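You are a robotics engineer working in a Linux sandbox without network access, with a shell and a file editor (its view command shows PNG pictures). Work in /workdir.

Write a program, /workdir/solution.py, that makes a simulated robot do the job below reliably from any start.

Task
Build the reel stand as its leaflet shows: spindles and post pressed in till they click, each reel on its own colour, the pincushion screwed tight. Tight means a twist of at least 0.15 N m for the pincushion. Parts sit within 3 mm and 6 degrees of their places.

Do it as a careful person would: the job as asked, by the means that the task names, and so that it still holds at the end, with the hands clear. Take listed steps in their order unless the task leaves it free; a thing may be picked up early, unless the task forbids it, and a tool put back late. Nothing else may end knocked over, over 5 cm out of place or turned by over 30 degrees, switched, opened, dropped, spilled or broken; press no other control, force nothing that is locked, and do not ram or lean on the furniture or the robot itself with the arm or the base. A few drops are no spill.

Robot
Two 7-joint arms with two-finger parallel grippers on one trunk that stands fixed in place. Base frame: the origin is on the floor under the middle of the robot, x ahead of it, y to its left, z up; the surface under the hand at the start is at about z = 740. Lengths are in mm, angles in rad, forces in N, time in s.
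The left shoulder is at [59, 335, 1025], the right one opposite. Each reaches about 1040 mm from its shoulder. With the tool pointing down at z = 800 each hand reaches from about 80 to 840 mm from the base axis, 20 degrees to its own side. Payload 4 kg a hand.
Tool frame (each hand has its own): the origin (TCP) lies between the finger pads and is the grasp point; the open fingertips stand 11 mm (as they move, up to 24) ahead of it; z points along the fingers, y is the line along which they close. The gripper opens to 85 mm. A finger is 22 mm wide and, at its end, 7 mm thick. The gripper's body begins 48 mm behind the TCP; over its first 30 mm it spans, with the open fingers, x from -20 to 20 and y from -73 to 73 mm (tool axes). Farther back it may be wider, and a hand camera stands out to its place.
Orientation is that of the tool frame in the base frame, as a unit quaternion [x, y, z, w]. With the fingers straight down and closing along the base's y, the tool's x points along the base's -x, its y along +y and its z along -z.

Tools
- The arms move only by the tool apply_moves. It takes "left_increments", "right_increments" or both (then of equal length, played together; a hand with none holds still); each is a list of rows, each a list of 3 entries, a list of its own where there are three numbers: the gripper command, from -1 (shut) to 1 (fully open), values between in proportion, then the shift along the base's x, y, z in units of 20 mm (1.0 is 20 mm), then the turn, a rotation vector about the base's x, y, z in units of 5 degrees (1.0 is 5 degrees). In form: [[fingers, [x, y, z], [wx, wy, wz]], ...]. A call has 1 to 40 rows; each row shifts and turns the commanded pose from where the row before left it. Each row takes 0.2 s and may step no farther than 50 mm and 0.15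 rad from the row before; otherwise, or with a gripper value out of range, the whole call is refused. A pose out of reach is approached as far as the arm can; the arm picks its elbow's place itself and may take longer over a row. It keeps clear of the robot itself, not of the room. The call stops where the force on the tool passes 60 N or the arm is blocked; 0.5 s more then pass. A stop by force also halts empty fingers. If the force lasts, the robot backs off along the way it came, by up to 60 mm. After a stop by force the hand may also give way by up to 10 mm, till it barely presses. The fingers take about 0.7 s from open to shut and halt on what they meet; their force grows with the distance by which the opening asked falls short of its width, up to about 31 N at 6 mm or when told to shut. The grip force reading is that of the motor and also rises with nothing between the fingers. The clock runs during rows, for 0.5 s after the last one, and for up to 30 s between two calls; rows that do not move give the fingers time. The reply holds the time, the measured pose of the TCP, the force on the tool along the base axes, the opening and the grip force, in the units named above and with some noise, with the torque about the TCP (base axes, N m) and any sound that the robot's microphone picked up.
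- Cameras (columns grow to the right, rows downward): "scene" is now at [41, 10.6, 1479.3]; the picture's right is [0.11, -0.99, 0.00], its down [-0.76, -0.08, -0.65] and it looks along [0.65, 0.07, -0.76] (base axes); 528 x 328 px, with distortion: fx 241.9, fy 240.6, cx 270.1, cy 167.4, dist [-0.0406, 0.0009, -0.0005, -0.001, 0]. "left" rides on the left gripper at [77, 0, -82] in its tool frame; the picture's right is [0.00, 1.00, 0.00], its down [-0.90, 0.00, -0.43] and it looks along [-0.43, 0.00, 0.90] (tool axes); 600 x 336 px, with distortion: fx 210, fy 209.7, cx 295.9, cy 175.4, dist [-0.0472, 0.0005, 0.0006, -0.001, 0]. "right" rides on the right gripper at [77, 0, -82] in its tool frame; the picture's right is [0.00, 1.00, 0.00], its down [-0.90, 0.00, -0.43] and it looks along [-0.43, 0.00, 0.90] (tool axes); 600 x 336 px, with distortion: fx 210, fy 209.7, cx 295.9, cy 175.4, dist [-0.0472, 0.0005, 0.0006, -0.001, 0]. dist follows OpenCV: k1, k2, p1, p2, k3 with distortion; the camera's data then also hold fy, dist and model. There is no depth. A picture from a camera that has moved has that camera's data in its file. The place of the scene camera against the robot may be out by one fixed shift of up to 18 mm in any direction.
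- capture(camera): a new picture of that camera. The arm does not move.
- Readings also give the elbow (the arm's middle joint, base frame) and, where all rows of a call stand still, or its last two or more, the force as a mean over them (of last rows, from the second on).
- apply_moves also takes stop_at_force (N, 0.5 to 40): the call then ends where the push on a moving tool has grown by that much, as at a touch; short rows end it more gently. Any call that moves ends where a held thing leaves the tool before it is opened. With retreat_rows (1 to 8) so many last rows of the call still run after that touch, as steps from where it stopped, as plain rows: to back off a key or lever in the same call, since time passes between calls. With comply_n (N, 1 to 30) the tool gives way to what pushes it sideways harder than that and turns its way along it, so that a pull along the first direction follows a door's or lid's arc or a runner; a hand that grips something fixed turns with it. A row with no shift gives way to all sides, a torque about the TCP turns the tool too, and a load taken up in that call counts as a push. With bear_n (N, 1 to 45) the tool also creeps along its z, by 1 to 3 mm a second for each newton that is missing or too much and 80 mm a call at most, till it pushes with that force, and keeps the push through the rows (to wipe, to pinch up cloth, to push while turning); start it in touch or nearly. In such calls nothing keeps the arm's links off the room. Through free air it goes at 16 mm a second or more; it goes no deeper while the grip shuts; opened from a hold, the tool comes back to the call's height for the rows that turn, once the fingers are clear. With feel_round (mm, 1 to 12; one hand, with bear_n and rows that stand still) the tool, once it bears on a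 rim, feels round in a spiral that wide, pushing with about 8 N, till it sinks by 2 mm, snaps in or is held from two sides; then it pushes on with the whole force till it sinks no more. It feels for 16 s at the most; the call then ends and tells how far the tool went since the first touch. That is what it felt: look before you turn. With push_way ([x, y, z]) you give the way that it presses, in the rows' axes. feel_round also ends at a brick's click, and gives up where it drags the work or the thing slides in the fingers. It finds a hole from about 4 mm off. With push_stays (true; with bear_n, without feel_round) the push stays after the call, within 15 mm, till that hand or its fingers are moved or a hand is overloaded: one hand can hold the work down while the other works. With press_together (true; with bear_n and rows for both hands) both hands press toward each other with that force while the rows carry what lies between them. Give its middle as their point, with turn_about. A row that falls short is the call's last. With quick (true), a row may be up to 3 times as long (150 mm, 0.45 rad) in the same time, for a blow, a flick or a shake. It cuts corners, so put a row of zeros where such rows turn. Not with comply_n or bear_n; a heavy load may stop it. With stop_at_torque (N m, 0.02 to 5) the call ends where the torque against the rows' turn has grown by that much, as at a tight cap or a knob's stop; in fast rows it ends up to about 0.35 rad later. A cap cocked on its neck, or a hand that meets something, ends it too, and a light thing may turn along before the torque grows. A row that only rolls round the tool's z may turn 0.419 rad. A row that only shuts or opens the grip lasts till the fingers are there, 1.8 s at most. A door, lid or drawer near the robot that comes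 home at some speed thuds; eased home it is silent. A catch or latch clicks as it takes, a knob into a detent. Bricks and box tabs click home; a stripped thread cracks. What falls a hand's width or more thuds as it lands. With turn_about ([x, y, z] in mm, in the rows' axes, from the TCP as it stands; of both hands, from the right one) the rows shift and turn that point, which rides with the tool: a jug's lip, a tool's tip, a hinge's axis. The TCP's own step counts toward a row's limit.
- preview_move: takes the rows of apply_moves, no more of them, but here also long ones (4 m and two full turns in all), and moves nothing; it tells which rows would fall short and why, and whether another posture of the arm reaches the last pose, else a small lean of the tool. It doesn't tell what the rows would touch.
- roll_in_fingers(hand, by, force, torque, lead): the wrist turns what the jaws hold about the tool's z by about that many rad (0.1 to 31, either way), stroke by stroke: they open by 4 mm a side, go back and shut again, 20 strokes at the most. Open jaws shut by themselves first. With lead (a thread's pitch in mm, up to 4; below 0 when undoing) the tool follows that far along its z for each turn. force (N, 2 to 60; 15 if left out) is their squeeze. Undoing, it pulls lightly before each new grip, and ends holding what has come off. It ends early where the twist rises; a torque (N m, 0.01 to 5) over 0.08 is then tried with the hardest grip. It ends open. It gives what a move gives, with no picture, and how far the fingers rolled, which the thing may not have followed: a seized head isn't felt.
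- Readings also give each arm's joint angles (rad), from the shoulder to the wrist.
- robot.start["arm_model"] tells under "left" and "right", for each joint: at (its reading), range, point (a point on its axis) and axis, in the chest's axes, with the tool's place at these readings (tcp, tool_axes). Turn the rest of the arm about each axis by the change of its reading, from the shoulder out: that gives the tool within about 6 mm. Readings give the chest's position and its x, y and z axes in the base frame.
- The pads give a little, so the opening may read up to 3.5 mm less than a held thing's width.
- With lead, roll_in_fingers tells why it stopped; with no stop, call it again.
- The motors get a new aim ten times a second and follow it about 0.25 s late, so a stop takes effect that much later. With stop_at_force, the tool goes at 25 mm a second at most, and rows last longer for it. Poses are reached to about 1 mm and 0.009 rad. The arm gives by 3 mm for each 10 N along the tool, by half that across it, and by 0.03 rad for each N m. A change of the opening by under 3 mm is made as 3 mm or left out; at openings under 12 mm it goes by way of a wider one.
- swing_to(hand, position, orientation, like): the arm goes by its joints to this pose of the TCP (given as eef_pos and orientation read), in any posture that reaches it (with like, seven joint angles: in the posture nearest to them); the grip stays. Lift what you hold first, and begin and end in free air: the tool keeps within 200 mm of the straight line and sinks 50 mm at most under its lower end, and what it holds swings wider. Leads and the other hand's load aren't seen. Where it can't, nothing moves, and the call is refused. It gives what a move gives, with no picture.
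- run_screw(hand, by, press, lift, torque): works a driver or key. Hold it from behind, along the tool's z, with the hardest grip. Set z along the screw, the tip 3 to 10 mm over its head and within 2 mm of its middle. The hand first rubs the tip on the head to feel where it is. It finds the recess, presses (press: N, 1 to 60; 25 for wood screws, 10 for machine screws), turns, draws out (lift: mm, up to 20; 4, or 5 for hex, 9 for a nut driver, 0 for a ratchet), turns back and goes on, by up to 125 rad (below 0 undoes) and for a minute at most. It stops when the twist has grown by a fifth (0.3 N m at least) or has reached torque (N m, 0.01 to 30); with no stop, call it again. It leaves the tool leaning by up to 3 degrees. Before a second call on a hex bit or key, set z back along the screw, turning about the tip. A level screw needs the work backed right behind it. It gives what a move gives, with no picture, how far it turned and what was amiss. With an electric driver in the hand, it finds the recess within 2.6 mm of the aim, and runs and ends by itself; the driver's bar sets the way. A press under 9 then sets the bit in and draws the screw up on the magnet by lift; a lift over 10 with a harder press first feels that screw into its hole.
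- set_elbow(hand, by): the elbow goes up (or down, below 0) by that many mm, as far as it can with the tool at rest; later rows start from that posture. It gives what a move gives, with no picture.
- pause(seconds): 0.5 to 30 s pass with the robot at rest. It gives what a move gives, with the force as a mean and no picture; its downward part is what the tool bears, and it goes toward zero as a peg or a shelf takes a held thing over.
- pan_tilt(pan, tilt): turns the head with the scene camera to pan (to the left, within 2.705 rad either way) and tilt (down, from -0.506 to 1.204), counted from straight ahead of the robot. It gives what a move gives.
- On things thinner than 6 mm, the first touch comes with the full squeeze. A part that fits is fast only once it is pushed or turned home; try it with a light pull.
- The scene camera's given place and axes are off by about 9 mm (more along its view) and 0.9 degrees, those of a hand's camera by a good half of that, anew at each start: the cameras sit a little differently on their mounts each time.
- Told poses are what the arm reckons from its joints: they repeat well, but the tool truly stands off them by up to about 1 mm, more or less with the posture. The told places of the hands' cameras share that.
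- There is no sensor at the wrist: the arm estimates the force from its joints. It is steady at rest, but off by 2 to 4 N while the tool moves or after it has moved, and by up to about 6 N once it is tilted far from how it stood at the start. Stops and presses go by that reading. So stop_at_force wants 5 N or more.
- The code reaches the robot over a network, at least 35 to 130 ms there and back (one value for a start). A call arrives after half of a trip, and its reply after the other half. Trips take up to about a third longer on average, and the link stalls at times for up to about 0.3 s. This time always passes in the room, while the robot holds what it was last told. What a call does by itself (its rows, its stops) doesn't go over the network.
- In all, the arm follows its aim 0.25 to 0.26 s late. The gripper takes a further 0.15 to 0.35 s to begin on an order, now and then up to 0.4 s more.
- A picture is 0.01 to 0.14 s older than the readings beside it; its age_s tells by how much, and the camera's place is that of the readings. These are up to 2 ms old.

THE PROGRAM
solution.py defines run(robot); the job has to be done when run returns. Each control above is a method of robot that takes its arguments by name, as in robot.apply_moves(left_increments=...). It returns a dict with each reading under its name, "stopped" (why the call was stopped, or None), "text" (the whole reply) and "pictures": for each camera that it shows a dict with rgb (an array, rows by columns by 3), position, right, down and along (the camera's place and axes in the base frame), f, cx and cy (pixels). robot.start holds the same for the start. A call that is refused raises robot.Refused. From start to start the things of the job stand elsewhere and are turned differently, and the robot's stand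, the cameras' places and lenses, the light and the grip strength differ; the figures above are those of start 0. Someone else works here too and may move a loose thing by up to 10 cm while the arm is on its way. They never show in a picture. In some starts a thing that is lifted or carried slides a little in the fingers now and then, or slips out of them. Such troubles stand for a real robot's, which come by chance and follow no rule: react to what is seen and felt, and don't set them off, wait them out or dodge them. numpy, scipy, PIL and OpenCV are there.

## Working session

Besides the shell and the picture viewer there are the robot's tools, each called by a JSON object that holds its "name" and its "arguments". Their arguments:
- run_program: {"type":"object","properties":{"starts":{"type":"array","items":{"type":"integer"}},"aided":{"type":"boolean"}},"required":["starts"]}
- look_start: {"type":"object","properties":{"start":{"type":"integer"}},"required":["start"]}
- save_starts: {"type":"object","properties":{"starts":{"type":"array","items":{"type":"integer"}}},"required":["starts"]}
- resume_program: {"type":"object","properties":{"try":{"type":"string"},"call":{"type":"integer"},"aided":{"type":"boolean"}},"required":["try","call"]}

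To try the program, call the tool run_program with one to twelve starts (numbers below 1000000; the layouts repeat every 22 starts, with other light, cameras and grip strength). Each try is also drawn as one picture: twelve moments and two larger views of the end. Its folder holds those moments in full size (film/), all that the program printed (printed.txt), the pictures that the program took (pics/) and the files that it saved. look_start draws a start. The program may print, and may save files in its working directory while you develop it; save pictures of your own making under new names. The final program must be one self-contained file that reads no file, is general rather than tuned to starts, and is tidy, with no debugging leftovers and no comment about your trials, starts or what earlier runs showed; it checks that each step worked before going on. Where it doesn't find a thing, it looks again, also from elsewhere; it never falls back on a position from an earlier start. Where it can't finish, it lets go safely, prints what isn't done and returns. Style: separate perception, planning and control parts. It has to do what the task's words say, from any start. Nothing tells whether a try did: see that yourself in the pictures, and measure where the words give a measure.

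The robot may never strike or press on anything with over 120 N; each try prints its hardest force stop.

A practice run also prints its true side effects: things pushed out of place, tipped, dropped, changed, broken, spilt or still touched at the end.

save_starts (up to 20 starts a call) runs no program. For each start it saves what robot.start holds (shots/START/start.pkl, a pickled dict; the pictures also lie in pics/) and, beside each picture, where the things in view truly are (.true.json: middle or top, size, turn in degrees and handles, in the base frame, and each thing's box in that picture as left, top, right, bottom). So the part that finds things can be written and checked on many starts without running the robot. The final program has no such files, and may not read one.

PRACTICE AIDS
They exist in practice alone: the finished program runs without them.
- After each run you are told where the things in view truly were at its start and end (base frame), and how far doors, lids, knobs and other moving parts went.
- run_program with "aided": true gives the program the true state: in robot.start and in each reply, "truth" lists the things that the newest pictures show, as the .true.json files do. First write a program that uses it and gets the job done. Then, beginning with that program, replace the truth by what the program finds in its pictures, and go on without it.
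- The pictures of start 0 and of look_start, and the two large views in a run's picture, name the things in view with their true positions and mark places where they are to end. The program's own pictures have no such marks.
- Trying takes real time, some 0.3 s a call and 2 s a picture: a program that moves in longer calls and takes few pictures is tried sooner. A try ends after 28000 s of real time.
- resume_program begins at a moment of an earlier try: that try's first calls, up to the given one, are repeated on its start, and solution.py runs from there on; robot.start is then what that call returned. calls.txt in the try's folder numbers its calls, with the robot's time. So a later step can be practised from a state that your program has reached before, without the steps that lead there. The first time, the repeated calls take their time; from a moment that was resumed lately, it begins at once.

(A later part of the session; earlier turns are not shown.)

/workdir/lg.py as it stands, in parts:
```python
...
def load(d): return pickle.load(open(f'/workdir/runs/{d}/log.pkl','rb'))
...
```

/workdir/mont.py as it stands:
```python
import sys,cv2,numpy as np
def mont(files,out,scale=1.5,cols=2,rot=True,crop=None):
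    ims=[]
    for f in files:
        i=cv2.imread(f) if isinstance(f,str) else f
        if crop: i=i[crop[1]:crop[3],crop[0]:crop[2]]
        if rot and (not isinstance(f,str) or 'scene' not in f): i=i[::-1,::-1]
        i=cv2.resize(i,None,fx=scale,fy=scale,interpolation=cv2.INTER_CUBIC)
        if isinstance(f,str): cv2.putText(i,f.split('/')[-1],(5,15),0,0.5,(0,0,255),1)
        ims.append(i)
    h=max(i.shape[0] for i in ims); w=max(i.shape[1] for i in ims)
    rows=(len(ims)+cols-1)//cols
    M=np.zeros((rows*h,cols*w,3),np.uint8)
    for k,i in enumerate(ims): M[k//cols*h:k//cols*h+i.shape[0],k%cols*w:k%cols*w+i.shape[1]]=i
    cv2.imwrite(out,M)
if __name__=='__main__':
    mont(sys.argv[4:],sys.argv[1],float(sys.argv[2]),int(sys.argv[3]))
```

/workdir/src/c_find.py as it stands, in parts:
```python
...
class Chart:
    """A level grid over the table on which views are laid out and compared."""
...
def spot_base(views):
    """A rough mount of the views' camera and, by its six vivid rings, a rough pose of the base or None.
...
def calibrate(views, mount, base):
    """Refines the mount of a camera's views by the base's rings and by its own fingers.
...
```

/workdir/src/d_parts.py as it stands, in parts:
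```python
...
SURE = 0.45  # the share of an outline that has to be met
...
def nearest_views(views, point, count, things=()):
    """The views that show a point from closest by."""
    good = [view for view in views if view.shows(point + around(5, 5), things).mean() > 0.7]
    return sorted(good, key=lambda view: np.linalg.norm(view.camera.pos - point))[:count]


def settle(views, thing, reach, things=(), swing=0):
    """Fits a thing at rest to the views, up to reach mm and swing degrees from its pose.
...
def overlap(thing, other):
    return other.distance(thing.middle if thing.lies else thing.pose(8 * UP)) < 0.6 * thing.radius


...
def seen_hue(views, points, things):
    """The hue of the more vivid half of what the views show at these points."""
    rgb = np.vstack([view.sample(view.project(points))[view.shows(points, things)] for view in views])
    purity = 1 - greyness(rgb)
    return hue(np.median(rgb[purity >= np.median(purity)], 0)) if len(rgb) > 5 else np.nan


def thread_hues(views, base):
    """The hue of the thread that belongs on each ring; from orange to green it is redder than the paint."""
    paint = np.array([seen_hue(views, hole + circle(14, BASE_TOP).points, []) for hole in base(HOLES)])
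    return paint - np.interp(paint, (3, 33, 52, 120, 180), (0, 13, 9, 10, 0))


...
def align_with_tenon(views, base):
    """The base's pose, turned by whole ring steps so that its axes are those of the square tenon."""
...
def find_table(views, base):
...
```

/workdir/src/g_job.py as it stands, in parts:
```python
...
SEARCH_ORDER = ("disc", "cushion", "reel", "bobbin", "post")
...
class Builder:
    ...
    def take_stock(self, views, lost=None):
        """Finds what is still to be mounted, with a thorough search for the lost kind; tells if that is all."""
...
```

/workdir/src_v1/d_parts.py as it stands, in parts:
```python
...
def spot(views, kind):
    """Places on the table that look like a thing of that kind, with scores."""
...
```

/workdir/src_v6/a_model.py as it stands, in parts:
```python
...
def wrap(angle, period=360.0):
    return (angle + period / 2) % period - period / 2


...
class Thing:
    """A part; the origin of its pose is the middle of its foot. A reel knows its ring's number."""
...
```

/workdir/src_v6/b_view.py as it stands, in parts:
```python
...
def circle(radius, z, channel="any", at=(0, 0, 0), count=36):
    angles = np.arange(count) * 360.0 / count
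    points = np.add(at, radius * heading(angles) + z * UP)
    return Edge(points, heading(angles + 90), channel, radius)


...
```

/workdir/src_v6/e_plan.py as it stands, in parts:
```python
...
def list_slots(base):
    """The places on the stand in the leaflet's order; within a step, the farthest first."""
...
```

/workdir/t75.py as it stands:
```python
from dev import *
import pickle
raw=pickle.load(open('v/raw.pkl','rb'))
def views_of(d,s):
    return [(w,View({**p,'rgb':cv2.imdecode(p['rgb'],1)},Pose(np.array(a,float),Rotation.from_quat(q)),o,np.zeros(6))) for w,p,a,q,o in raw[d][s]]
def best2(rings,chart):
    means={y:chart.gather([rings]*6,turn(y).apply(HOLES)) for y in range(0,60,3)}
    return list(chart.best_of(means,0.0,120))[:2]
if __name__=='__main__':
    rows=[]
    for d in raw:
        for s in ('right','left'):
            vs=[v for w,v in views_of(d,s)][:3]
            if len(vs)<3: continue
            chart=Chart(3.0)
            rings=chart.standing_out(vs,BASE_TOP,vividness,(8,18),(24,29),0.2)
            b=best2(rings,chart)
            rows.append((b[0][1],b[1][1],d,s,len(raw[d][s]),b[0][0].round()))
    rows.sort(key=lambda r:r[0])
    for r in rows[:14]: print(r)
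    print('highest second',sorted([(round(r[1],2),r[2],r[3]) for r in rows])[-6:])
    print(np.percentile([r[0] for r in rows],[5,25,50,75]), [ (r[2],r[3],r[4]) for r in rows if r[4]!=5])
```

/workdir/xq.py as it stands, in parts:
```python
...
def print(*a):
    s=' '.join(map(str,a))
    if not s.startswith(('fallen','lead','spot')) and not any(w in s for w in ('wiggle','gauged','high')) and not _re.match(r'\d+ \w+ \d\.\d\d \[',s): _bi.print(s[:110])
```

```bash
cd /workdir && cat > t84.py <<'E'
"""Audit of the survey's margins over the cached raw views."""
from t75 import *
import dev,io,contextlib
keys=list(raw)[::-1][int(sys.argv[1])::2]
out={}
_pat=Chart.pattern; P=[]
def pat(self,*a):
    r=_pat(self,*a); P.append(r[1]); return r
Chart.pattern=pat
for d in keys:
    views=[];spot=[]
    for s in ('right','left'):
        vs=[v for w,v in views_of(d,s)]
        vs=vs[:5] if len(vs)==5 else [vs[k] for k in (0,1,2,5,8)]
        m,b=spot_base(vs[:3]); spot.append(P[-1])
        m,b,e=calibrate(vs,m,b); m,b,e=calibrate(vs,m,b); views+=vs
    B=Builder.__new__(Builder); B.rack=None; B.loose=[]
    B.base=Thing('base',align_with_tenon(views,b)); B.slots=list_slots(B.base); B.table=find_table(views,B.base.pose); B.hues=thread_hues(views,B.base.pose)
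    dev.DBG=[]
    ok=B.take_stock(views)
    r={'ok':ok,'spot':min(spot),'rack':P[-1],'rackmet':settle(nearest_views(views,B.rack.top,3),B.rack,4)[1] if B.rack else 0}
    for k in SEARCH_ORDER:
        mine=[(s,m) for t,s,m in dev.DBG if t.kind==k and any(t is x for x in B.loose)]
        rest=[s*m for t,s,m in dev.DBG if t.kind==k and m>SURE and not any(t is x for x in B.loose) and not any(overlap(t,x) for x in B.loose if x.kind==k)]
        r[k+'_s']=min([s for s,m in mine],default=0); r[k+'_m']=min([m for s,m in mine],default=0); r[k+'_gap']=min([s*m for s,m in mine],default=0)-max(rest,default=0)
    reels=[t for t in B.loose if t.kind=='reel']
    thread=np.vstack([circle(16.5,z).points for z in (14,20,26,32)])
    own=np.array([seen_hue(views,t.pose(thread),B.things) for t in reels]); apart=np.sort(abs(wrap(own[:,None]-B.hues)),1)
    r['hue_gap']=(apart[:,1]-apart[:,0]).min(); r['named']=len({t.ring for t in reels}-{-1})
    out[d]=r
pickle.dump(out,open(f'v/audit{sys.argv[1]}.pkl','wb'))
E
(python t84.py 0 > o1.txt 2>&1 & python t84.py 1 > o2.txt 2>&1; wait); cat o1.txt o2.txt; python - <<'E'
import pickle,numpy as np
o={**pickle.load(open('/workdir/v/audit0.pkl','rb')),**pickle.load(open('/workdir/v/audit1.pkl','rb'))}
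for k in next(iter(o.values())):
    r=sorted((float(v[k]),d) for d,v in o.items()); print(k,[(round(a,2),d.split('start')[1]) for a,d in r[:4]],round(r[len(r)//2][0],2))
E
```

```text
Still running in the background as job /tmp/bash_jobs.1000/21047db3a279 (pid 8991).
```

```bash
cat /tmp/bash_jobs.1000/21047db3a279/stdout /tmp/bash_jobs.1000/21047db3a279/stderr
```

```text
ok [(1.0, '1054'), (1.0, '1155'), (1.0, '1256'), (1.0, '246')] 1.0
spot [(0.58, '549'), (0.59, '1054'), (0.59, '3320'), (0.59, '751')] 0.71
rack [(0.97, '5511'), (0.97, '13'), (0.98, '33'), (0.98, '2211')] 0.98
rackmet [(0.74, '145'), (0.75, '1155'), (0.78, '13'), (0.79, '2204')] 0.94
disc_s [(0.61, '3317'), (0.63, '6619'), (0.63, '3319'), (0.63, '347')] 0.78
disc_m [(0.61, '3317'), (0.7, '5515'), (0.73, '0'), (0.75, '2201')] 0.92
disc_gap [(0.37, '3317'), (0.53, '5515'), (0.54, '6619'), (0.54, '3319')] 0.71
cushion_s [(0.67, '852'), (0.68, '3316'), (0.7, '5516'), (0.72, '1054')] 0.82
cushion_m [(0.85, '2204'), (0.86, '2201'), (0.87, '5515'), (0.88, '6600')] 1.0
cushion_gap [(0.64, '852'), (0.65, '3316'), (0.65, '2204'), (0.66, '5515')] 0.81
reel_s [(0.82, '33'), (0.97, '1155'), (0.97, '3311'), (0.97, '2211')] 0.98
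reel_m [(0.65, '1054'), (0.65, '751'), (0.68, '5520'), (0.68, '6603')] 0.83
reel_gap [(0.21, '5502'), (0.27, '3319'), (0.27, '5509'), (0.36, '145')] 0.78
bobbin_s [(0.48, '9'), (0.54, '31'), (0.69, '751'), (0.69, '2200')] 0.95
bobbin_m [(0.65, '24'), (0.65, '2202'), (0.65, '3311'), (0.68, '31')] 0.9
bobbin_gap [(0.47, '9'), (0.51, '31'), (0.52, '24'), (0.54, '2202')] 0.83
post_s [(0.65, '32'), (0.67, '6610'), (0.68, '3318'), (0.7, '5504')] 0.89
post_m [(0.48, '5515'), (0.5, '3319'), (0.5, '29'), (0.52, '2210')] 0.69
post_gap [(0.13, '3319'), (0.17, '3321'), (0.23, '5502'), (0.26, '3316')] 0.59
hue_gap [(10.59, '2204'), (11.02, '3320'), (11.71, '3316'), (12.27, '549')] 15.74
named [(6.0, '1054'), (6.0, '1155'), (6.0, '1256'), (6.0, '246')] 6.0
```

{"name": "run_program", "arguments": {"starts": [6615,6616,6617,6618,6620,6621,7700,7701,7702,7703,7704,7705]}}

```text
start 6615: the program ran to its end; ended at 955 s after 689 calls; force stops 0; side effects: none; picture: runs/063_start6615/film.png
truly, at the start (base frame, mm): reel stand base middle [687.0, -16.0, 758.0], turned -94.0 degrees; red cotton reel middle [776.0, 260.0, 763.0], turned -171.0 degrees; orange cotton reel middle [521.0, 17.0, 763.0], turned 59.0 degrees; yellow cotton reel middle [591.0, 404.0, 763.0], turned -141.0 degrees; green cotton reel middle [597.0, 160.0, 763.0], turned 26.0 degrees; blue cotton reel middle [728.0, 199.0, 763.0], turned 4.0 degrees; purple cotton reel middle [793.0, 187.0, 763.0], turned -115.0 degrees; bobbin disc middle [677.0, -224.0, 752.0], turned -163.0 degrees; bobbin middle [795.0, -335.0, 746.0], turned 9.0 degrees; bobbin middle [720.0, -339.0, 746.0], turned -70.0 degrees; bobbin middle [644.0, -353.0, 746.0], turned 2.0 degrees; bobbin middle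 [711.0, -392.0, 746.0], turned 94.0 degrees; spindle middle [577.0, 321.0, 783.0], turned -90.0 degrees; spindle middle [617.0, 320.0, 783.0], turned -90.0 degrees; spindle middle [657.0, 320.0, 783.0], turned -90.0 degrees; spindle middle [697.0, 320.0, 783.0], turned -90.0 degrees
truly, at the end (base frame, mm): reel stand base middle [689.0, -16.0, 758.0], turned -94.0 degrees; red cotton reel middle [625.0, 28.0, 785.0], turned -155.0 degrees; orange cotton reel middle [695.0, 61.0, 785.0], turned 72.0 degrees; yellow cotton reel middle [760.0, 18.0, 785.0], turned -173.0 degrees; green cotton reel middle [755.0, -60.0, 785.0], turned 15.0 degrees; blue cotton reel middle [684.0, -95.0, 785.0], turned -20.0 degrees; purple cotton reel middle [619.0, -50.0, 785.0], turned -139.0 degrees; bobbin disc middle [689.0, -16.0, 869.0], turned 176.0 degrees; bobbin middle [652.0, -14.0, 871.0], turned 39.0 degrees; bobbin middle [687.0, -54.0, 871.0], turned -17.0 degrees; bobbin middle [727.0, -18.0, 871.0], turned 18.0 degrees; bobbin middle [692.0, 21.0, 871.0], turned 159.0 degrees; spindle middle [760.0, 18.0, 786.0], turned -113.0 degrees; spindle middle [754.0, -60.0, 786.0], turned -119.0 degrees; spindle middle [695.0, 62.0, 786.0], turned -112.0 degrees; spindle middle [684.0, -94.0, 786.0], turned -124.0 degrees
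felt [ 0.1 -0.5]
felt [ 0.9 -0.1]
685 tight 2156.0 [-0.03 -0.13 -0.01  0.4   0.61] 0.11

start 6616: the program ran to its end; ended at 971 s after 689 calls; force stops 0; side effects: none; picture: runs/063_start6616/film.png
truly, at the start (base frame, mm): reel stand base middle [711.0, -46.0, 758.0], turned -87.0 degrees; red cotton reel middle [775.0, 215.0, 763.0], turned -59.0 degrees; orange cotton reel middle [555.0, -54.0, 763.0], turned 76.0 degrees; yellow cotton reel middle [639.0, 112.0, 763.0], turned 8.0 degrees; green cotton reel middle [633.0, 183.0, 763.0], turned 58.0 degrees; blue cotton reel middle [566.0, 187.0, 763.0], turned 64.0 degrees; purple cotton reel middle [772.0, 128.0, 763.0], turned -141.0 degrees; bobbin disc middle [660.0, -313.0, 752.0], turned -117.0 degrees; bobbin middle [558.0, -206.0, 746.0], turned -124.0 degrees; bobbin middle [697.0, -424.0, 746.0], turned -42.0 degrees; bobbin middle [762.0, -354.0, 746.0], turned -84.0 degrees; bobbin middle [771.0, -423.0, 746.0], turned -163.0 degrees; spindle middle [586.0, 338.0, 783.0], turned -99.0 degrees; spindle middle [626.0, 332.0, 783.0], turned -99.0 degrees; spindle middle [665.0, 325.0, 783.0], turned -99.0 degrees; spindle middle [705.0, 319.0, 783.0], turned -99.0 degrees
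truly, at the end (base frame, mm): reel stand base middle [712.0, -44.0, 758.0], turned -87.0 degrees; red cotton reel middle [643.0, -8.0, 785.0], turned -79.0 degrees; orange cotton reel middle [709.0, 34.0, 785.0], turned 74.0 degrees; yellow cotton reel middle [778.0, -2.0, 785.0], turned 3.0 degrees; green cotton reel middle [781.0, -80.0, 785.0], turned 45.0 degrees; blue cotton reel middle [715.0, -121.0, 785.0], turned 45.0 degrees; purple cotton reel middle [646.0, -86.0, 785.0], turned -161.0 degrees; bobbin disc middle [712.0, -44.0, 869.0], turned -87.0 degrees; bobbin middle [749.0, -42.0, 871.0], turned -117.0 degrees; bobbin middle [713.0, -81.0, 871.0], turned 34.0 degrees; bobbin middle [710.0, -6.0, 871.0], turned -36.0 degrees; bobbin middle [674.0, -46.0, 871.0], turned -132.0 degrees; spindle middle [781.0, -80.0, 786.0], turned -131.0 degrees; spindle middle [777.0, -2.0, 786.0], turned -126.0 degrees; spindle middle [715.0, -122.0, 786.0], turned -135.0 degrees; spindle middle [708.0, 34.0, 786.0], turned -126.0 degrees
felt [ 0.8 -0.2]
felt [ 2.  -0.1]
686 tight 2156.0 [-0.05  0.06 -0.07  0.35  0.42] 0.15

start 6617: the program ran to its end; ended at 943 s after 688 calls; force stops 0; side effects: none; picture: runs/063_start6617/film.png
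truly, at the start (base frame, mm): reel stand base middle [689.0, -23.0, 758.0], turned 172.0 degrees; red cotton reel middle [608.0, 175.0, 763.0], turned -52.0 degrees; orange cotton reel middle [778.0, 236.0, 763.0], turned 77.0 degrees; yellow cotton reel middle [530.0, 191.0, 763.0], turned 97.0 degrees; green cotton reel middle [743.0, 420.0, 763.0], turned -174.0 degrees; blue cotton reel middle [643.0, 289.0, 763.0], turned -9.0 degrees; purple cotton reel middle [708.0, 159.0, 763.0], turned -152.0 degrees; bobbin disc middle [567.0, -249.0, 752.0], turned 127.0 degrees; bobbin middle [803.0, -299.0, 746.0], turned 120.0 degrees; bobbin middle [724.0, -360.0, 746.0], turned 89.0 degrees; bobbin middle [688.0, -268.0, 746.0], turned 82.0 degrees; bobbin middle [748.0, -291.0, 746.0], turned -161.0 degrees; spindle middle [602.0, 362.0, 783.0], turned -89.0 degrees; spindle middle [642.0, 362.0, 783.0], turned -89.0 degrees; spindle middle [682.0, 363.0, 783.0], turned -89.0 degrees; spindle middle [722.0, 363.0, 783.0], turned -89.0 degrees
truly, at the end (base frame, mm): reel stand base middle [690.0, -22.0, 758.0], turned 172.0 degrees; red cotton reel middle [739.0, 39.0, 785.0], turned -60.0 degrees; orange cotton reel middle [768.0, -34.0, 785.0], turned 58.0 degrees; yellow cotton reel middle [720.0, -95.0, 785.0], turned 80.0 degrees; green cotton reel middle [641.0, -84.0, 785.0], turned 103.0 degrees; blue cotton reel middle [613.0, -11.0, 785.0], turned -36.0 degrees; purple cotton reel middle [662.0, 50.0, 785.0], turned -163.0 degrees; bobbin disc middle [690.0, -22.0, 869.0], turned 80.0 degrees; bobbin middle [653.0, -16.0, 871.0], turned 136.0 degrees; bobbin middle [697.0, 15.0, 871.0], turned 151.0 degrees; bobbin middle [727.0, -29.0, 871.0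], turned 90.0 degrees; bobbin middle [683.0, -59.0, 871.0], turned -112.0 degrees; spindle middle [767.0, -33.0, 786.0], turned -120.0 degrees; spindle middle [738.0, 39.0, 786.0], turned -116.0 degrees; spindle middle [719.0, -95.0, 786.0], turned -129.0 degrees; spindle middle [661.0, 50.0, 786.0], turned -119.0 degrees
felt [ 1.1 -0.5]
felt [ 1.3 -0.1]
684 tight 2142.0 [ 0.09 -0.01  0.03  0.2   0.52] 0.17

start 6618: the program ran to its end; ended at 1207 s after 806 calls; force stops 0; side effects: none; picture: runs/063_start6618/film.png
truly, at the start (base frame, mm): reel stand base middle [627.0, -54.0, 758.0], turned 91.0 degrees; red cotton reel middle [697.0, 138.0, 763.0], turned 133.0 degrees; orange cotton reel middle [553.0, 135.0, 763.0], turned 83.0 degrees; yellow cotton reel middle [554.0, 280.0, 763.0], turned 92.0 degrees; green cotton reel middle [788.0, 138.0, 763.0], turned -36.0 degrees; blue cotton reel middle [754.0, 220.0, 763.0], turned 0.0 degrees; purple cotton reel middle [728.0, 297.0, 763.0], turned -72.0 degrees; bobbin disc middle [655.0, -245.0, 752.0], turned -111.0 degrees; bobbin middle [704.0, -376.0, 746.0], turned -56.0 degrees; bobbin middle [773.0, -372.0, 746.0], turned 103.0 degrees; bobbin middle [559.0, -399.0, 746.0], turned -59.0 degrees; bobbin middle [606.0, -360.0, 746.0], turned -108.0 degrees; spindle middle [556.0, 373.0, 783.0], turned -86.0 degrees; spindle middle [596.0, 376.0, 783.0], turned -86.0 degrees; spindle middle [636.0, 379.0, 783.0], turned -86.0 degrees; spindle middle [676.0, 381.0, 783.0], turned -86.0 degrees
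truly, at the end (base frame, mm): reel stand base middle [625.0, -50.0, 758.0], turned 89.0 degrees; red cotton reel middle [692.0, -90.0, 785.0], turned 116.0 degrees; orange cotton reel middle [625.0, -128.0, 785.0], turned 64.0 degrees; yellow cotton reel middle [557.0, -89.0, 785.0], turned 56.0 degrees; green cotton reel middle [558.0, -11.0, 785.0], turned -57.0 degrees; blue cotton reel middle [626.0, 28.0, 785.0], turned -21.0 degrees; purple cotton reel middle [693.0, -12.0, 785.0], turned -103.0 degrees; bobbin disc middle [625.0, -50.0, 869.0], turned -91.0 degrees; bobbin middle [625.0, -12.0, 871.0], turned 26.0 degrees; bobbin middle [587.0, -50.0, 871.0], turned 132.0 degrees; bobbin middle [663.0, -50.0, 871.0], turned -27.0 degrees; bobbin middle [624.0, -87.0, 871.0], turned -43.0 degrees; spindle middle [693.0, -12.0, 786.0], turned 85.0 degrees; spindle middle [624.0, -128.0, 786.0], turned -132.0 degrees; spindle middle [692.0, -90.0, 786.0], turned -126.0 degrees; spindle middle [626.0, 28.0, 786.0], turned -121.0 degrees
Looking again: the spindle has left the fingers
  at 33
59 inspect spindle [ 724. -145.  744.] 1.0
59 right spindle [ 724. -145.  744.] right 3.1 lean -24 8 to [557. 376. 746.] 0
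Looking again: the right arm finds no way to swing
  at 75
79 set down spindle (0, 0) -0.3
109 inspect spindle [ 724. -144.  744.] 0.97
109 right spindle [ 724. -144.  744.] right 3.0 lean -15 8 to [557. 374. 746.] 0
129 set down spindle (0, 0) 19.8
133 set down spindle (-3, 0) 2.1
403 pressed on post True
felt [ 0.6 -0.6]
felt [ 2.1 -1. ]
803 tight 2156.0 [0.   0.08 0.08 0.47 0.88] 0.12

start 6620: the program ran to its end; ended at 1006 s after 698 calls; force stops 0; side effects: none; picture: runs/063_start6620/film.png
truly, at the start (base frame, mm): reel stand base middle [719.0, 61.0, 758.0], turned -85.0 degrees; red cotton reel middle [747.0, 271.0, 763.0], turned -88.0 degrees; orange cotton reel middle [562.0, 204.0, 763.0], turned -110.0 degrees; yellow cotton reel middle [803.0, 461.0, 763.0], turned -174.0 degrees; green cotton reel middle [568.0, 61.0, 763.0], turned -7.0 degrees; blue cotton reel middle [649.0, 312.0, 763.0], turned -146.0 degrees; purple cotton reel middle [580.0, 281.0, 763.0], turned -113.0 degrees; bobbin disc middle [721.0, -270.0, 752.0], turned 87.0 degrees; bobbin middle [626.0, -335.0, 746.0], turned -156.0 degrees; bobbin middle [738.0, -353.0, 746.0], turned -165.0 degrees; bobbin middle [617.0, -151.0, 746.0], turned 5.0 degrees; bobbin middle [567.0, -140.0, 746.0], turned -92.0 degrees; spindle middle [595.0, 400.0, 783.0], turned -90.0 degrees; spindle middle [635.0, 400.0, 783.0], turned -90.0 degrees; spindle middle [675.0, 400.0, 783.0], turned -90.0 degrees; spindle middle [715.0, 400.0, 783.0], turned -90.0 degrees
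truly, at the end (base frame, mm): reel stand base middle [718.0, 59.0, 758.0], turned -85.0 degrees; red cotton reel middle [648.0, 92.0, 785.0], turned -103.0 degrees; orange cotton reel middle [712.0, 137.0, 785.0], turned -114.0 degrees; yellow cotton reel middle [782.0, 103.0, 785.0], turned 128.0 degrees; green cotton reel middle [789.0, 26.0, 785.0], turned -7.0 degrees; blue cotton reel middle [725.0, -19.0, 785.0], turned -171.0 degrees; purple cotton reel middle [655.0, 14.0, 785.0], turned -134.0 degrees; bobbin disc middle [719.0, 59.0, 869.0], turned 94.0 degrees; bobbin middle [716.0, 96.0, 871.0], turned -85.0 degrees; bobbin middle [681.0, 56.0, 871.0], turned -131.0 degrees; bobbin middle [721.0, 21.0, 871.0], turned 44.0 degrees; bobbin middle [756.0, 61.0, 871.0], turned -93.0 degrees; spindle middle [789.0, 26.0, 786.0], turned -121.0 degrees; spindle middle [782.0, 104.0, 786.0], turned -119.0 degrees; spindle middle [725.0, -19.0, 786.0], turned -124.0 degrees; spindle middle [712.0, 137.0, 786.0], turned -114.0 degrees
felt [ 0.4 -0. ]
felt [0.6 0.1]
695 tight 2128.0 [ 0.   -0.07 -0.13  0.09  0.52] 0.18

start 6621: the program ran to its end; ended at 961 s after 689 calls; force stops 0; side effects: none; picture: runs/063_start6621/film.png
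truly, at the start (base frame, mm): reel stand base middle [704.0, -13.0, 758.0], turned -89.0 degrees; red cotton reel middle [806.0, 361.0, 763.0], turned -126.0 degrees; orange cotton reel middle [548.0, -62.0, 763.0], turned 128.0 degrees; yellow cotton reel middle [766.0, 224.0, 763.0], turned -138.0 degrees; green cotton reel middle [715.0, 138.0, 763.0], turned -18.0 degrees; blue cotton reel middle [622.0, 190.0, 763.0], turned 85.0 degrees; purple cotton reel middle [782.0, 148.0, 763.0], turned -74.0 degrees; bobbin disc middle [653.0, -260.0, 752.0], turned -95.0 degrees; bobbin middle [611.0, -354.0, 746.0], turned 134.0 degrees; bobbin middle [547.0, -122.0, 746.0], turned -103.0 degrees; bobbin middle [594.0, -451.0, 746.0], turned -31.0 degrees; bobbin middle [695.0, -466.0, 746.0], turned -6.0 degrees; spindle middle [595.0, 300.0, 783.0], turned -90.0 degrees; spindle middle [635.0, 300.0, 783.0], turned -90.0 degrees; spindle middle [675.0, 300.0, 783.0], turned -90.0 degrees; spindle middle [715.0, 300.0, 783.0], turned -90.0 degrees
truly, at the end (base frame, mm): reel stand base middle [705.0, -15.0, 758.0], turned -89.0 degrees; red cotton reel middle [637.0, 23.0, 785.0], turned 171.0 degrees; orange cotton reel middle [703.0, 63.0, 785.0], turned 131.0 degrees; yellow cotton reel middle [771.0, 24.0, 785.0], turned -154.0 degrees; green cotton reel middle [772.0, -53.0, 785.0], turned -31.0 degrees; blue cotton reel middle [706.0, -93.0, 785.0], turned 67.0 degrees; purple cotton reel middle [638.0, -55.0, 785.0], turned -95.0 degrees; bobbin disc middle [705.0, -15.0, 869.0], turned -89.0 degrees; bobbin middle [704.0, 23.0, 871.0], turned -156.0 degrees; bobbin middle [742.0, -14.0, 871.0], turned -103.0 degrees; bobbin middle [706.0, -52.0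, 871.0], turned 44.0 degrees; bobbin middle [667.0, -16.0, 871.0], turned 33.0 degrees; spindle middle [773.0, -53.0, 786.0], turned -114.0 degrees; spindle middle [771.0, 25.0, 786.0], turned -110.0 degrees; spindle middle [706.0, -93.0, 786.0], turned -121.0 degrees; spindle middle [703.0, 63.0, 786.0], turned -109.0 degrees
felt [ 0.3 -0.3]
felt [ 1.1 -0.2]
685 tight 2142.0 [ 0.1   0.02 -0.11  0.57  0.52] 0.21

start 7700: the program ran to its end; ended at 1008 s after 688 calls; force stops 0; side effects: none; picture: runs/063_start7700/film.png
truly, at the start (base frame, mm): reel stand base middle [714.0, 2.0, 758.0], turned -97.0 degrees; red cotton reel middle [730.0, 418.0, 763.0], turned 61.0 degrees; orange cotton reel middle [625.0, 213.0, 763.0], turned -164.0 degrees; yellow cotton reel middle [786.0, 221.0, 763.0], turned 83.0 degrees; green cotton reel middle [592.0, 404.0, 763.0], turned 150.0 degrees; blue cotton reel middle [544.0, 16.0, 763.0], turned -12.0 degrees; purple cotton reel middle [546.0, 228.0, 763.0], turned 125.0 degrees; bobbin disc middle [666.0, -214.0, 752.0], turned 122.0 degrees; bobbin middle [673.0, -348.0, 746.0], turned -139.0 degrees; bobbin middle [546.0, -139.0, 746.0], turned 64.0 degrees; bobbin middle [784.0, -243.0, 746.0], turned -34.0 degrees; bobbin middle [554.0, -372.0, 746.0], turned -103.0 degrees; spindle middle [578.0, 307.0, 783.0], turned -83.0 degrees; spindle middle [618.0, 312.0, 783.0], turned -83.0 degrees; spindle middle [658.0, 316.0, 783.0], turned -83.0 degrees; spindle middle [698.0, 321.0, 783.0], turned -83.0 degrees
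truly, at the end (base frame, mm): reel stand base middle [716.0, 1.0, 758.0], turned -97.0 degrees; red cotton reel middle [655.0, 49.0, 785.0], turned 28.0 degrees; orange cotton reel middle [727.0, 78.0, 785.0], turned -173.0 degrees; yellow cotton reel middle [788.0, 30.0, 785.0], turned 70.0 degrees; green cotton reel middle [778.0, -47.0, 785.0], turned 115.0 degrees; blue cotton reel middle [706.0, -76.0, 785.0], turned -13.0 degrees; purple cotton reel middle [645.0, -30.0, 785.0], turned 104.0 degrees; bobbin disc middle [716.0, 1.0, 869.0], turned 82.0 degrees; bobbin middle [711.0, -37.0, 871.0], turned -83.0 degrees; bobbin middle [753.0, -4.0, 871.0], turned 57.0 degrees; bobbin middle [679.0, 6.0, 871.0], turned -22.0 degrees; bobbin middle [722.0, 38.0, 871.0], turned -41.0 degrees; spindle middle [788.0, 31.0, 786.0], turned -103.0 degrees; spindle middle [778.0, -47.0, 786.0], turned -108.0 degrees; spindle middle [726.0, 78.0, 786.0], turned -101.0 degrees; spindle middle [706.0, -77.0, 786.0], turned -113.0 degrees
felt [ 0.1 -0.5]
felt [ 1.1 -0.2]
684 tight 2142.0 [-0.04 -0.01 -0.04  0.43  0.74] 0.24

start 7701: the program ran to its end; ended at 1081 s after 748 calls; force stops 0; side effects: none; picture: runs/063_start7701/film.png
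truly, at the start (base frame, mm): reel stand base middle [700.0, 0.0, 758.0], turned -90.0 degrees; red cotton reel middle [659.0, 289.0, 763.0], turned 42.0 degrees; orange cotton reel middle [757.0, 171.0, 763.0], turned 98.0 degrees; yellow cotton reel middle [572.0, 290.0, 763.0], turned -67.0 degrees; green cotton reel middle [556.0, 76.0, 763.0], turned -171.0 degrees; blue cotton reel middle [727.0, 267.0, 763.0], turned -147.0 degrees; purple cotton reel middle [589.0, 212.0, 763.0], turned -155.0 degrees; bobbin disc middle [618.0, -287.0, 752.0], turned 83.0 degrees; bobbin middle [692.0, -382.0, 746.0], turned 41.0 degrees; bobbin middle [659.0, -168.0, 746.0], turned 75.0 degrees; bobbin middle [763.0, -205.0, 746.0], turned -56.0 degrees; bobbin middle [552.0, -134.0, 746.0], turned 122.0 degrees; spindle middle [595.0, 391.0, 783.0], turned -88.0 degrees; spindle middle [635.0, 392.0, 783.0], turned -88.0 degrees; spindle middle [675.0, 393.0, 783.0], turned -88.0 degrees; spindle middle [715.0, 394.0, 783.0], turned -88.0 degrees
truly, at the end (base frame, mm): reel stand base middle [701.0, -1.0, 758.0], turned -91.0 degrees; red cotton reel middle [633.0, 39.0, 785.0], turned 40.0 degrees; orange cotton reel middle [702.0, 77.0, 785.0], turned 87.0 degrees; yellow cotton reel middle [769.0, 36.0, 785.0], turned -86.0 degrees; green cotton reel middle [767.0, -41.0, 785.0], turned -173.0 degrees; blue cotton reel middle [699.0, -79.0, 785.0], turned -172.0 degrees; purple cotton reel middle [632.0, -39.0, 785.0], turned -176.0 degrees; bobbin disc middle [701.0, -1.0, 869.0], turned 89.0 degrees; bobbin middle [702.0, 37.0, 871.0], turned 115.0 degrees; bobbin middle [699.0, -38.0, 871.0], turned 113.0 degrees; bobbin middle [663.0, 0.0, 871.0], turned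 -45.0 degrees; bobbin middle [738.0, -1.0, 871.0], turned 127.0 degrees; spindle middle [768.0, -41.0, 786.0], turned -124.0 degrees; spindle middle [769.0, 37.0, 786.0], turned -119.0 degrees; spindle middle [699.0, -79.0, 786.0], turned -127.0 degrees; spindle middle [702.0, 77.0, 786.0], turned -117.0 degrees
Looking again: the post isn't where it was
  at 287
felt [ 1.7 -0.8]
felt [ 2.5 -0.6]
744 tight 2156.0 [-0.08 -0.07 -0.05  0.14  0.57] 0.11

start 7702: the program ran to its end; ended at 990 s after 701 calls; force stops 0; side effects: none; picture: runs/063_start7702/film.png
truly, at the start (base frame, mm): reel stand base middle [704.0, -72.0, 758.0], turned 94.0 degrees; red cotton reel middle [755.0, 160.0, 763.0], turned -174.0 degrees; orange cotton reel middle [586.0, 85.0, 763.0], turned -59.0 degrees; yellow cotton reel middle [686.0, 125.0, 763.0], turned -143.0 degrees; green cotton reel middle [549.0, -13.0, 763.0], turned 75.0 degrees; blue cotton reel middle [581.0, 163.0, 763.0], turned -117.0 degrees; purple cotton reel middle [793.0, 79.0, 763.0], turned 3.0 degrees; bobbin disc middle [592.0, -278.0, 752.0], turned -97.0 degrees; bobbin middle [562.0, -388.0, 746.0], turned 145.0 degrees; bobbin middle [736.0, -247.0, 746.0], turned -102.0 degrees; bobbin middle [787.0, -391.0, 746.0], turned 44.0 degrees; bobbin middle [808.0, -265.0, 746.0], turned -175.0 degrees; spindle middle [557.0, 278.0, 783.0], turned -97.0 degrees; spindle middle [596.0, 273.0, 783.0], turned -97.0 degrees; spindle middle [636.0, 267.0, 783.0], turned -97.0 degrees; spindle middle [676.0, 262.0, 783.0], turned -97.0 degrees
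truly, at the end (base frame, mm): reel stand base middle [704.0, -71.0, 758.0], turned 94.0 degrees; red cotton reel middle [774.0, -106.0, 785.0], turned 167.0 degrees; orange cotton reel middle [710.0, -149.0, 785.0], turned -71.0 degrees; yellow cotton reel middle [640.0, -115.0, 785.0], turned -162.0 degrees; green cotton reel middle [634.0, -37.0, 785.0], turned 69.0 degrees; blue cotton reel middle [699.0, 7.0, 785.0], turned -131.0 degrees; purple cotton reel middle [768.0, -28.0, 785.0], turned -5.0 degrees; bobbin disc middle [704.0, -71.0, 869.0], turned -84.0 degrees; bobbin middle [741.0, -67.0, 871.0], turned 174.0 degrees; bobbin middle [707.0, -109.0, 871.0], turned -38.0 degrees; bobbin middle [700.0, -34.0, 871.0], turned 124.0 degrees; bobbin middle [667.0, -75.0, 871.0], turned -157.0 degrees; spindle middle [774.0, -105.0, 786.0], turned -123.0 degrees; spindle middle [768.0, -28.0, 786.0], turned -119.0 degrees; spindle middle [709.0, -149.0, 786.0], turned -128.0 degrees; spindle middle [698.0, 6.0, 786.0], turned -119.0 degrees
felt [ 0.3 -0.3]
felt [1.1 0.1]
697 tight 2156.0 [-0.02  0.12  0.08  0.16  0.52] 0.2

start 7703: the program ran to its end; ended at 926 s after 685 calls; force stops 0; side effects: none; picture: runs/063_start7703/film.png
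truly, at the start (base frame, mm): reel stand base middle [706.0, -1.0, 758.0], turned -87.0 degrees; red cotton reel middle [556.0, 93.0, 763.0], turned -137.0 degrees; orange cotton reel middle [544.0, 12.0, 763.0], turned -140.0 degrees; yellow cotton reel middle [660.0, 419.0, 763.0], turned -44.0 degrees; green cotton reel middle [650.0, 185.0, 763.0], turned 5.0 degrees; blue cotton reel middle [727.0, 175.0, 763.0], turned -78.0 degrees; purple cotton reel middle [647.0, 267.0, 763.0], turned -144.0 degrees; bobbin disc middle [603.0, -255.0, 752.0], turned -83.0 degrees; bobbin middle [699.0, -309.0, 746.0], turned 120.0 degrees; bobbin middle [730.0, -169.0, 746.0], turned 3.0 degrees; bobbin middle [549.0, -150.0, 746.0], turned 83.0 degrees; bobbin middle [761.0, -261.0, 746.0], turned -100.0 degrees; spindle middle [590.0, 352.0, 783.0], turned -92.0 degrees; spindle middle [630.0, 351.0, 783.0], turned -92.0 degrees; spindle middle [670.0, 349.0, 783.0], turned -92.0 degrees; spindle middle [710.0, 347.0, 783.0], turned -92.0 degrees
truly, at the end (base frame, mm): reel stand base middle [708.0, 0.0, 758.0], turned -87.0 degrees; red cotton reel middle [639.0, 37.0, 785.0], turned -139.0 degrees; orange cotton reel middle [704.0, 79.0, 785.0], turned -126.0 degrees; yellow cotton reel middle [774.0, 43.0, 785.0], turned -73.0 degrees; green cotton reel middle [777.0, -34.0, 785.0], turned -9.0 degrees; blue cotton reel middle [712.0, -77.0, 785.0], turned -97.0 degrees; purple cotton reel middle [643.0, -43.0, 785.0], turned -170.0 degrees; bobbin disc middle [708.0, 0.0, 869.0], turned -89.0 degrees; bobbin middle [708.0, -37.0, 871.0], turned -180.0 degrees; bobbin middle [707.0, 38.0, 871.0], turned 57.0 degrees; bobbin middle [745.0, 1.0, 871.0],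 turned 78.0 degrees; bobbin middle [670.0, 0.0, 871.0], turned -77.0 degrees; spindle middle [777.0, -35.0, 786.0], turned -122.0 degrees; spindle middle [773.0, 43.0, 786.0], turned -122.0 degrees; spindle middle [712.0, -77.0, 786.0], turned -127.0 degrees; spindle middle [704.0, 78.0, 786.0], turned -116.0 degrees
felt [ 0.5 -0.4]
felt [1.3 0.1]
681 tight 2156.0 [-0.07 -0.1   0.14  0.42  0.42] 0.13

start 7704: the program ran to its end; ended at 1186 s after 797 calls; force stops 0; side effects: none; picture: runs/063_start7704/film.png
truly, at the start (base frame, mm): reel stand base middle [728.0, -97.0, 758.0], turned -90.0 degrees; red cotton reel middle [558.0, 4.0, 763.0], turned -119.0 degrees; orange cotton reel middle [574.0, 67.0, 763.0], turned 3.0 degrees; yellow cotton reel middle [634.0, 68.0, 763.0], turned 64.0 degrees; green cotton reel middle [745.0, 117.0, 763.0], turned -32.0 degrees; blue cotton reel middle [775.0, 181.0, 763.0], turned 94.0 degrees; purple cotton reel middle [554.0, -71.0, 763.0], turned -54.0 degrees; bobbin disc middle [681.0, -303.0, 752.0], turned -173.0 degrees; bobbin middle [581.0, -275.0, 746.0], turned -113.0 degrees; bobbin middle [585.0, -449.0, 746.0], turned -4.0 degrees; bobbin middle [535.0, -261.0, 746.0], turned -54.0 degrees; bobbin middle [815.0, -397.0, 746.0], turned 151.0 degrees; spindle middle [585.0, 264.0, 783.0], turned -81.0 degrees; spindle middle [624.0, 271.0, 783.0], turned -81.0 degrees; spindle middle [664.0, 277.0, 783.0], turned -81.0 degrees; spindle middle [703.0, 284.0, 783.0], turned -81.0 degrees
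truly, at the end (base frame, mm): reel stand base middle [732.0, -93.0, 758.0], turned -90.0 degrees; red cotton reel middle [665.0, -54.0, 785.0], turned -118.0 degrees; orange cotton reel middle [733.0, -16.0, 785.0], turned 4.0 degrees; yellow cotton reel middle [800.0, -55.0, 785.0], turned 51.0 degrees; green cotton reel middle [799.0, -132.0, 785.0], turned -51.0 degrees; blue cotton reel middle [732.0, -172.0, 785.0], turned 69.0 degrees; purple cotton reel middle [665.0, -132.0, 785.0], turned -62.0 degrees; bobbin disc middle [732.0, -93.0, 869.0], turned 180.0 degrees; bobbin middle [732.0, -131.0, 871.0], turned -53.0 degrees; bobbin middle [732.0, -55.0, 871.0], turned 81.0 degrees; bobbin middle [769.0, -94.0, 871.0], turned -45.0 degrees; bobbin middle [695.0, -93.0, 871.0], turned 178.0 degrees; spindle middle [799.0, -133.0, 786.0], turned -107.0 degrees; spindle middle [800.0, -55.0, 786.0], turned -103.0 degrees; spindle middle [732.0, -15.0, 786.0], turned 88.0 degrees; spindle middle [731.0, -171.0, 786.0], turned -115.0 degrees
Looking again: the spindle has left the fingers
  at 76
102 inspect spindle [ 649. -125.  765.] 0.75
102 right spindle [ 649. -125.  765.] right 2.2 lean -24 8 to [585. 267. 746.] 0
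120 set down spindle (0, 0) 2.5
Looking again: the disc has left the fingers
  at 378
felt [ 0.1 -0.7]
felt [ 1.1 -0.5]
794 tight 2156.0 [ 0.03 -0.05  0.06  0.17  0.58] 0.11

start 7705: the program ran to its end; ended at 1337 s after 909 calls; force stops 0; side effects: none; picture: runs/063_start7705/film.png
truly, at the start (base frame, mm): reel stand base middle [719.0, 14.0, 758.0], turned -83.0 degrees; red cotton reel middle [799.0, 191.0, 763.0], turned -80.0 degrees; orange cotton reel middle [601.0, 186.0, 763.0], turned 78.0 degrees; yellow cotton reel middle [672.0, 413.0, 763.0], turned -45.0 degrees; green cotton reel middle [555.0, -25.0, 763.0], turned -15.0 degrees; blue cotton reel middle [600.0, 411.0, 763.0], turned 20.0 degrees; purple cotton reel middle [716.0, 247.0, 763.0], turned 149.0 degrees; bobbin disc middle [660.0, -200.0, 752.0], turned -117.0 degrees; bobbin middle [645.0, -305.0, 746.0], turned 32.0 degrees; bobbin middle [549.0, -332.0, 746.0], turned 81.0 degrees; bobbin middle [663.0, -355.0, 746.0], turned 103.0 degrees; bobbin middle [712.0, -314.0, 746.0], turned -144.0 degrees; spindle middle [595.0, 350.0, 783.0], turned -90.0 degrees; spindle middle [635.0, 350.0, 783.0], turned -90.0 degrees; spindle middle [675.0, 350.0, 783.0], turned -90.0 degrees; spindle middle [715.0, 350.0, 783.0], turned -90.0 degrees
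truly, at the end (base frame, mm): reel stand base middle [719.0, 16.0, 758.0], turned -83.0 degrees; red cotton reel middle [648.0, 46.0, 785.0], turned 79.0 degrees; orange cotton reel middle [710.0, 92.0, 785.0], turned 77.0 degrees; yellow cotton reel middle [782.0, 61.0, 785.0], turned -64.0 degrees; green cotton reel middle [791.0, -15.0, 785.0], turned -24.0 degrees; blue cotton reel middle [729.0, -62.0, 785.0], turned -133.0 degrees; purple cotton reel middle [657.0, -32.0, 785.0], turned 126.0 degrees; bobbin disc middle [719.0, 15.0, 869.0], turned -84.0 degrees; bobbin middle [724.0, -22.0, 871.0], turned 92.0 degrees; bobbin middle [757.0, 20.0, 871.0], turned 103.0 degrees; bobbin middle [715.0, 53.0, 871.0], turned -175.0 degrees; bobbin middle [682.0, 11.0, 871.0], turned -117.0 degrees; spindle middle [791.0, -15.0, 786.0], turned -126.0 degrees; spindle middle [782.0, 62.0, 786.0], turned -113.0 degrees; spindle middle [728.0, -62.0, 786.0], turned -123.0 degrees; spindle middle [710.0, 93.0, 786.0], turned -112.0 degrees
Looking again: the reel has left the fingers
  at 195
222 inspect reel [632. 293. 758.] 0.75
222 right reel [632. 293. 758.] left 4.1 lean -24 36 to [565. 109. 740.] 0
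239 set down reel (0, 0) -1.1
Looking again: the reel has left the fingers
  at 314
342 inspect reel [800. 219. 758.] 0.03
Looking again: no reel stands in sight
  at 342
365 inspect reel [725. 150. 758.] 0.81
365 right reel [725. 150. 758.] left 9.7 lean 0 46.0 to [585. 248. 758.] 90
380 set down reel (0, 0) 0.0
382 right reel [565. 259. 758.] left 0.1 lean -24 36 to [625. 259. 740.] 0
399 set down reel (0, 0) 22.9
Looking again: the reel has left the fingers
  at 415
440 inspect reel [646. 243. 758.] 0.84
440 right reel [646. 243. 758.] left 0.1 lean -24 36 to [625. 259. 740.] 0
457 set down reel (0, 0) -1.0
felt [ 0.5 -0.6]
felt [ 0.7 -0.4]
905 tight 2156.0 [-0.03 -0.02  0.07  0.52  0.36] 0.2
```

```bash
cd /workdir && python lg.py 063_start6618 59 82 | cut -c1-230; echo; python lg.py 063_start7705 386 417 | cut -c1-170; echo; python lg.py 063_start7701 283 350 'capture|STOP' | cut -c1-100 | head -30
```

```text
59 t131 r 4  p570.7,-241.6,1003.2 y46 F-0.2,-0.9,-0.3 w19.8   stand_up>right>seize>travel>travel>move
60 t137 r swing_to  p550.8,-230.1,1002.0 y-124 F-0.6,-0.6,-0.6 w19.8   stand_up>right>seize>travel>swing
61 t139 r 5  p711.5,-166.5,911.0 y-124 F-1.3,-1.4,0.2 w19.8   stand_up>right>seize>travel>move
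62 t140 r 5  p710.0,-164.9,796.8 y-124 F-1.3,-1.4,0.8 w19.8   stand_up>right>seize>travel>move
63 capture right stand_up>right>seize>confirm>look
64 t141 r 1  p707.6,-167.4,798.3 y-124 F0.4,-0.7,1.6 w19.8   stand_up>right>seize>move
65 t143 r 7 [6.0] p707.2,-167.3,767.0 y-124 F-1.1,0.0,1.3 w19.8   stand_up>right>seize>feel_to
66 t144 r 1 [6.0] p707.4,-167.4,766.1 y-124 F-2.4,0.0,3.2 w19.8   stand_up>right>seize>feel_down>feel_to
67 t145 r 1  p708.4,-167.9,766.6 y-124 F-0.3,-0.8,3.4 w8.0   stand_up>right>seize>grip>set_opening
68 t146 r 3  p707.2,-167.3,791.3 y-124 F-0.1,-1.4,-0.8 w8.0   stand_up>right>rise>move
69 t148 r 5  p706.6,-167.4,915.4 y-124 F-0.9,-0.7,0.6 w7.6   stand_up>right>set_down>travel>travel>rise>move
70 t150 r 5  p551.2,-228.3,1001.3 y-124 F-0.8,0.1,-0.2 w7.6   stand_up>right>set_down>travel>travel>move
71 t151 r 1  p549.2,-227.0,1003.5 y-124 F-0.6,-0.2,-0.5 w7.6   stand_up>right>set_down>travel>travel>move
72 swing_to REFUSED it found no way there; nothing moved stand_up>right>set_down>travel>swing
73 swing_to REFUSED it found no way there; nothing moved stand_up>right>set_down>travel>swing
74 swing_to REFUSED it found no way there; nothing moved stand_up>right>set_down>travel>swing
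75 t154 r 5  p707.9,-168.5,915.7 y-124 F-1.2,-0.6,-0.8 w7.6   let_go>set_down>travel>move
76 t155 r 5  p708.2,-169.1,802.1 y-124 F-2.0,-1.2,0.0 w7.6   let_go>set_down>travel>move
77 t156 r 1  p708.6,-167.5,797.4 y-123 F-0.5,-1.0,0.4 w7.6   let_go>set_down>move
78 t160 r 17 [6.0] p708.2,-167.1,766.3 y-123 F-0.8,0.4,3.0 w7.6   let_go>set_down>feel_down>feel_to
79 t161 r 1  p709.2,-168.0,766.2 y-123 F0.2,-0.5,3.9 w19.8   let_go>set_down>release>set_opening
80 t164 r 6  p707.8,-167.0,823.5 y-123 F-1.8,-1.2,0.6 w19.8   let_go>set_down>rise>move
81 t164 r 1  p709.3,-168.3,826.5 y-123 F-0.4,-0.4,0.0 w19.8   let_go>set_down>rise>move

386 t623 l 1  p560.0,260.7,816.6 y151 F-2.1,0.4,0.5 w48.5   stand_up>right>seize>travel>move
387 capture left stand_up>right>seize>confirm>look
388 t623 l 1  p564.0,267.5,817.0 y151 F-1.6,-1.1,0.3 w48.5   stand_up>right>seize>move
389 t626 l 9 [6.0] p564.0,268.5,772.2 y151 F-1.8,-0.5,2.0 w48.5   stand_up>right>seize>feel_to
390 t627 l 1  p563.7,268.5,771.8 y151 F-2.0,-0.5,1.9 w35.5   stand_up>right>seize>grip>set_opening
391 t628 l 3  p564.1,268.3,798.7 y151 F-1.8,-0.4,1.8 w35.5   stand_up>right>rise>move
392 t629 l 1  p564.1,268.5,808.5 y151 F-1.0,-0.3,1.0 w35.5   stand_up>right>set_down>travel>travel>rise>move
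393 t630 l 5  p588.5,270.1,1003.7 y151 F-1.3,0.3,0.3 w35.5   stand_up>right>set_down>travel>travel>move
394 t640 l swing_to  p752.5,394.7,1158.7 y12 F-1.6,0.5,-0.7 w35.5   stand_up>right>set_down>travel>swing
395 t642 l 10  p611.6,256.1,818.8 y12 F-1.7,1.7,0.1 w35.5   stand_up>right>set_down>travel>move
396 t643 l 1  p611.8,255.7,805.1 y13 F-1.5,1.0,0.1 w35.5   stand_up>right>set_down>travel>move
397 t644 l 1  p611.7,256.0,799.0 y13 F-1.2,1.0,0.3 w34.9   stand_up>right>set_down>move
398 t646 l 16 [6.0] p611.2,256.3,792.0 y13 F-0.6,1.1,0.8 w34.9 STOP  stand_up>right>set_down>feel_down>feel_to
399 t647 l 1  p611.1,256.3,792.0 y13 F-0.1,1.1,0.1 w47.6   stand_up>right>set_down>release>set_opening
400 t649 l 6  p610.9,256.0,852.4 y13 F-1.1,2.1,0.7 w47.6   stand_up>right>set_down>rise>move
401 t652 l 10  p753.2,398.0,1159.0 y13 F-0.9,1.3,-0.4 w47.6   take>seize>travel>travel>move
402 t652 l 1  p751.9,396.7,1158.9 y13 F-1.2,1.8,-0.1 w47.6   take>seize>travel>travel>move
403 t655 l swing_to  p581.3,320.6,994.3 y-7 F0.9,1.0,0.4 w47.6   take>seize>travel>swing
404 t657 l 5  p622.9,258.3,827.7 y-8 F-1.2,1.0,1.0 w47.6   take>seize>travel>move
405 t658 l 1  p622.6,259.2,827.9 y-8 F-1.1,0.9,0.4 w47.6   take>seize>travel>move
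406 capture left take>seize>confirm>look
407 t659 l 1  p622.9,259.8,825.8 y-7 F-0.6,0.8,0.5 w47.6   take>seize>move
408 t661 l 10 [6.0] p622.7,259.5,779.1 y-8 F-0.1,-0.6,2.7 w47.6   take>seize>feel_to
409 capture left take>seize>confirm>look
410 t662 l 1  p623.4,259.4,777.9 y-8 F-0.6,-0.4,2.6 w47.6   take>seize>move
411 t664 l 1  p623.5,259.3,777.9 y-8 F-0.4,-0.1,2.6 w35.5   take>seize>grip>set_opening
412 t665 l 3  p622.9,259.7,804.4 y-8 F-0.6,0.8,-0.3 w35.5   take>rise>move
413 t666 l 3  p623.0,259.4,886.0 y-8 F-1.8,0.5,0.3 w35.5   put>insert>start_on_seat>aim>travel>rise>move
414 t668 l 6  p642.5,80.9,889.7 y-23 F-0.9,0.5,0.7 w0.0 STOP thud put>insert>start_on_seat>aim>travel>move
415 t669 l 1  p642.1,80.9,890.0 y-23 F-1.8,0.7,0.7 w48.5   let_go>release>set_opening
416 t670 l 2  p642.5,81.0,939.4 y-23 F-1.1,-0.4,-0.7 w48.5   look_again>sweep_views>rise>move

286 capture right take>seize>confirm>look
289 capture right look_again>sweep_views>look_from>look
292 capture right look_again>sweep_views>look_from>look
294 capture right look_again>sweep_views>look_from>look
299 capture left look_again>sweep_views>look_from>look
301 capture left look_again>sweep_views>look_from>look
304 capture left look_again>sweep_views>look_from>look
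307 capture left look_again>sweep_views>look_from>look
310 capture left look_again>sweep_views>look_from>look
312 capture left look_again>sweep_views>look_from>look
316 capture right look_again>sweep_views>look_from>look
319 capture right look_again>sweep_views>look_from>look
321 capture right look_again>sweep_views>look_from>look
324 capture right take>seize>confirm>look
327 capture right take>seize>confirm>look
334 capture right put>insert>start_on_seat>aim>look
338 t572 r 13 [22] p695.7,0.3,846.1 y-1 F1.1,-2.8,-0.5 w28.1 STOP snap put>insert>press>feel_to
341 capture right put>sits>look
344 capture right take>seize>confirm>look
347 capture right take>seize>confirm>look
```

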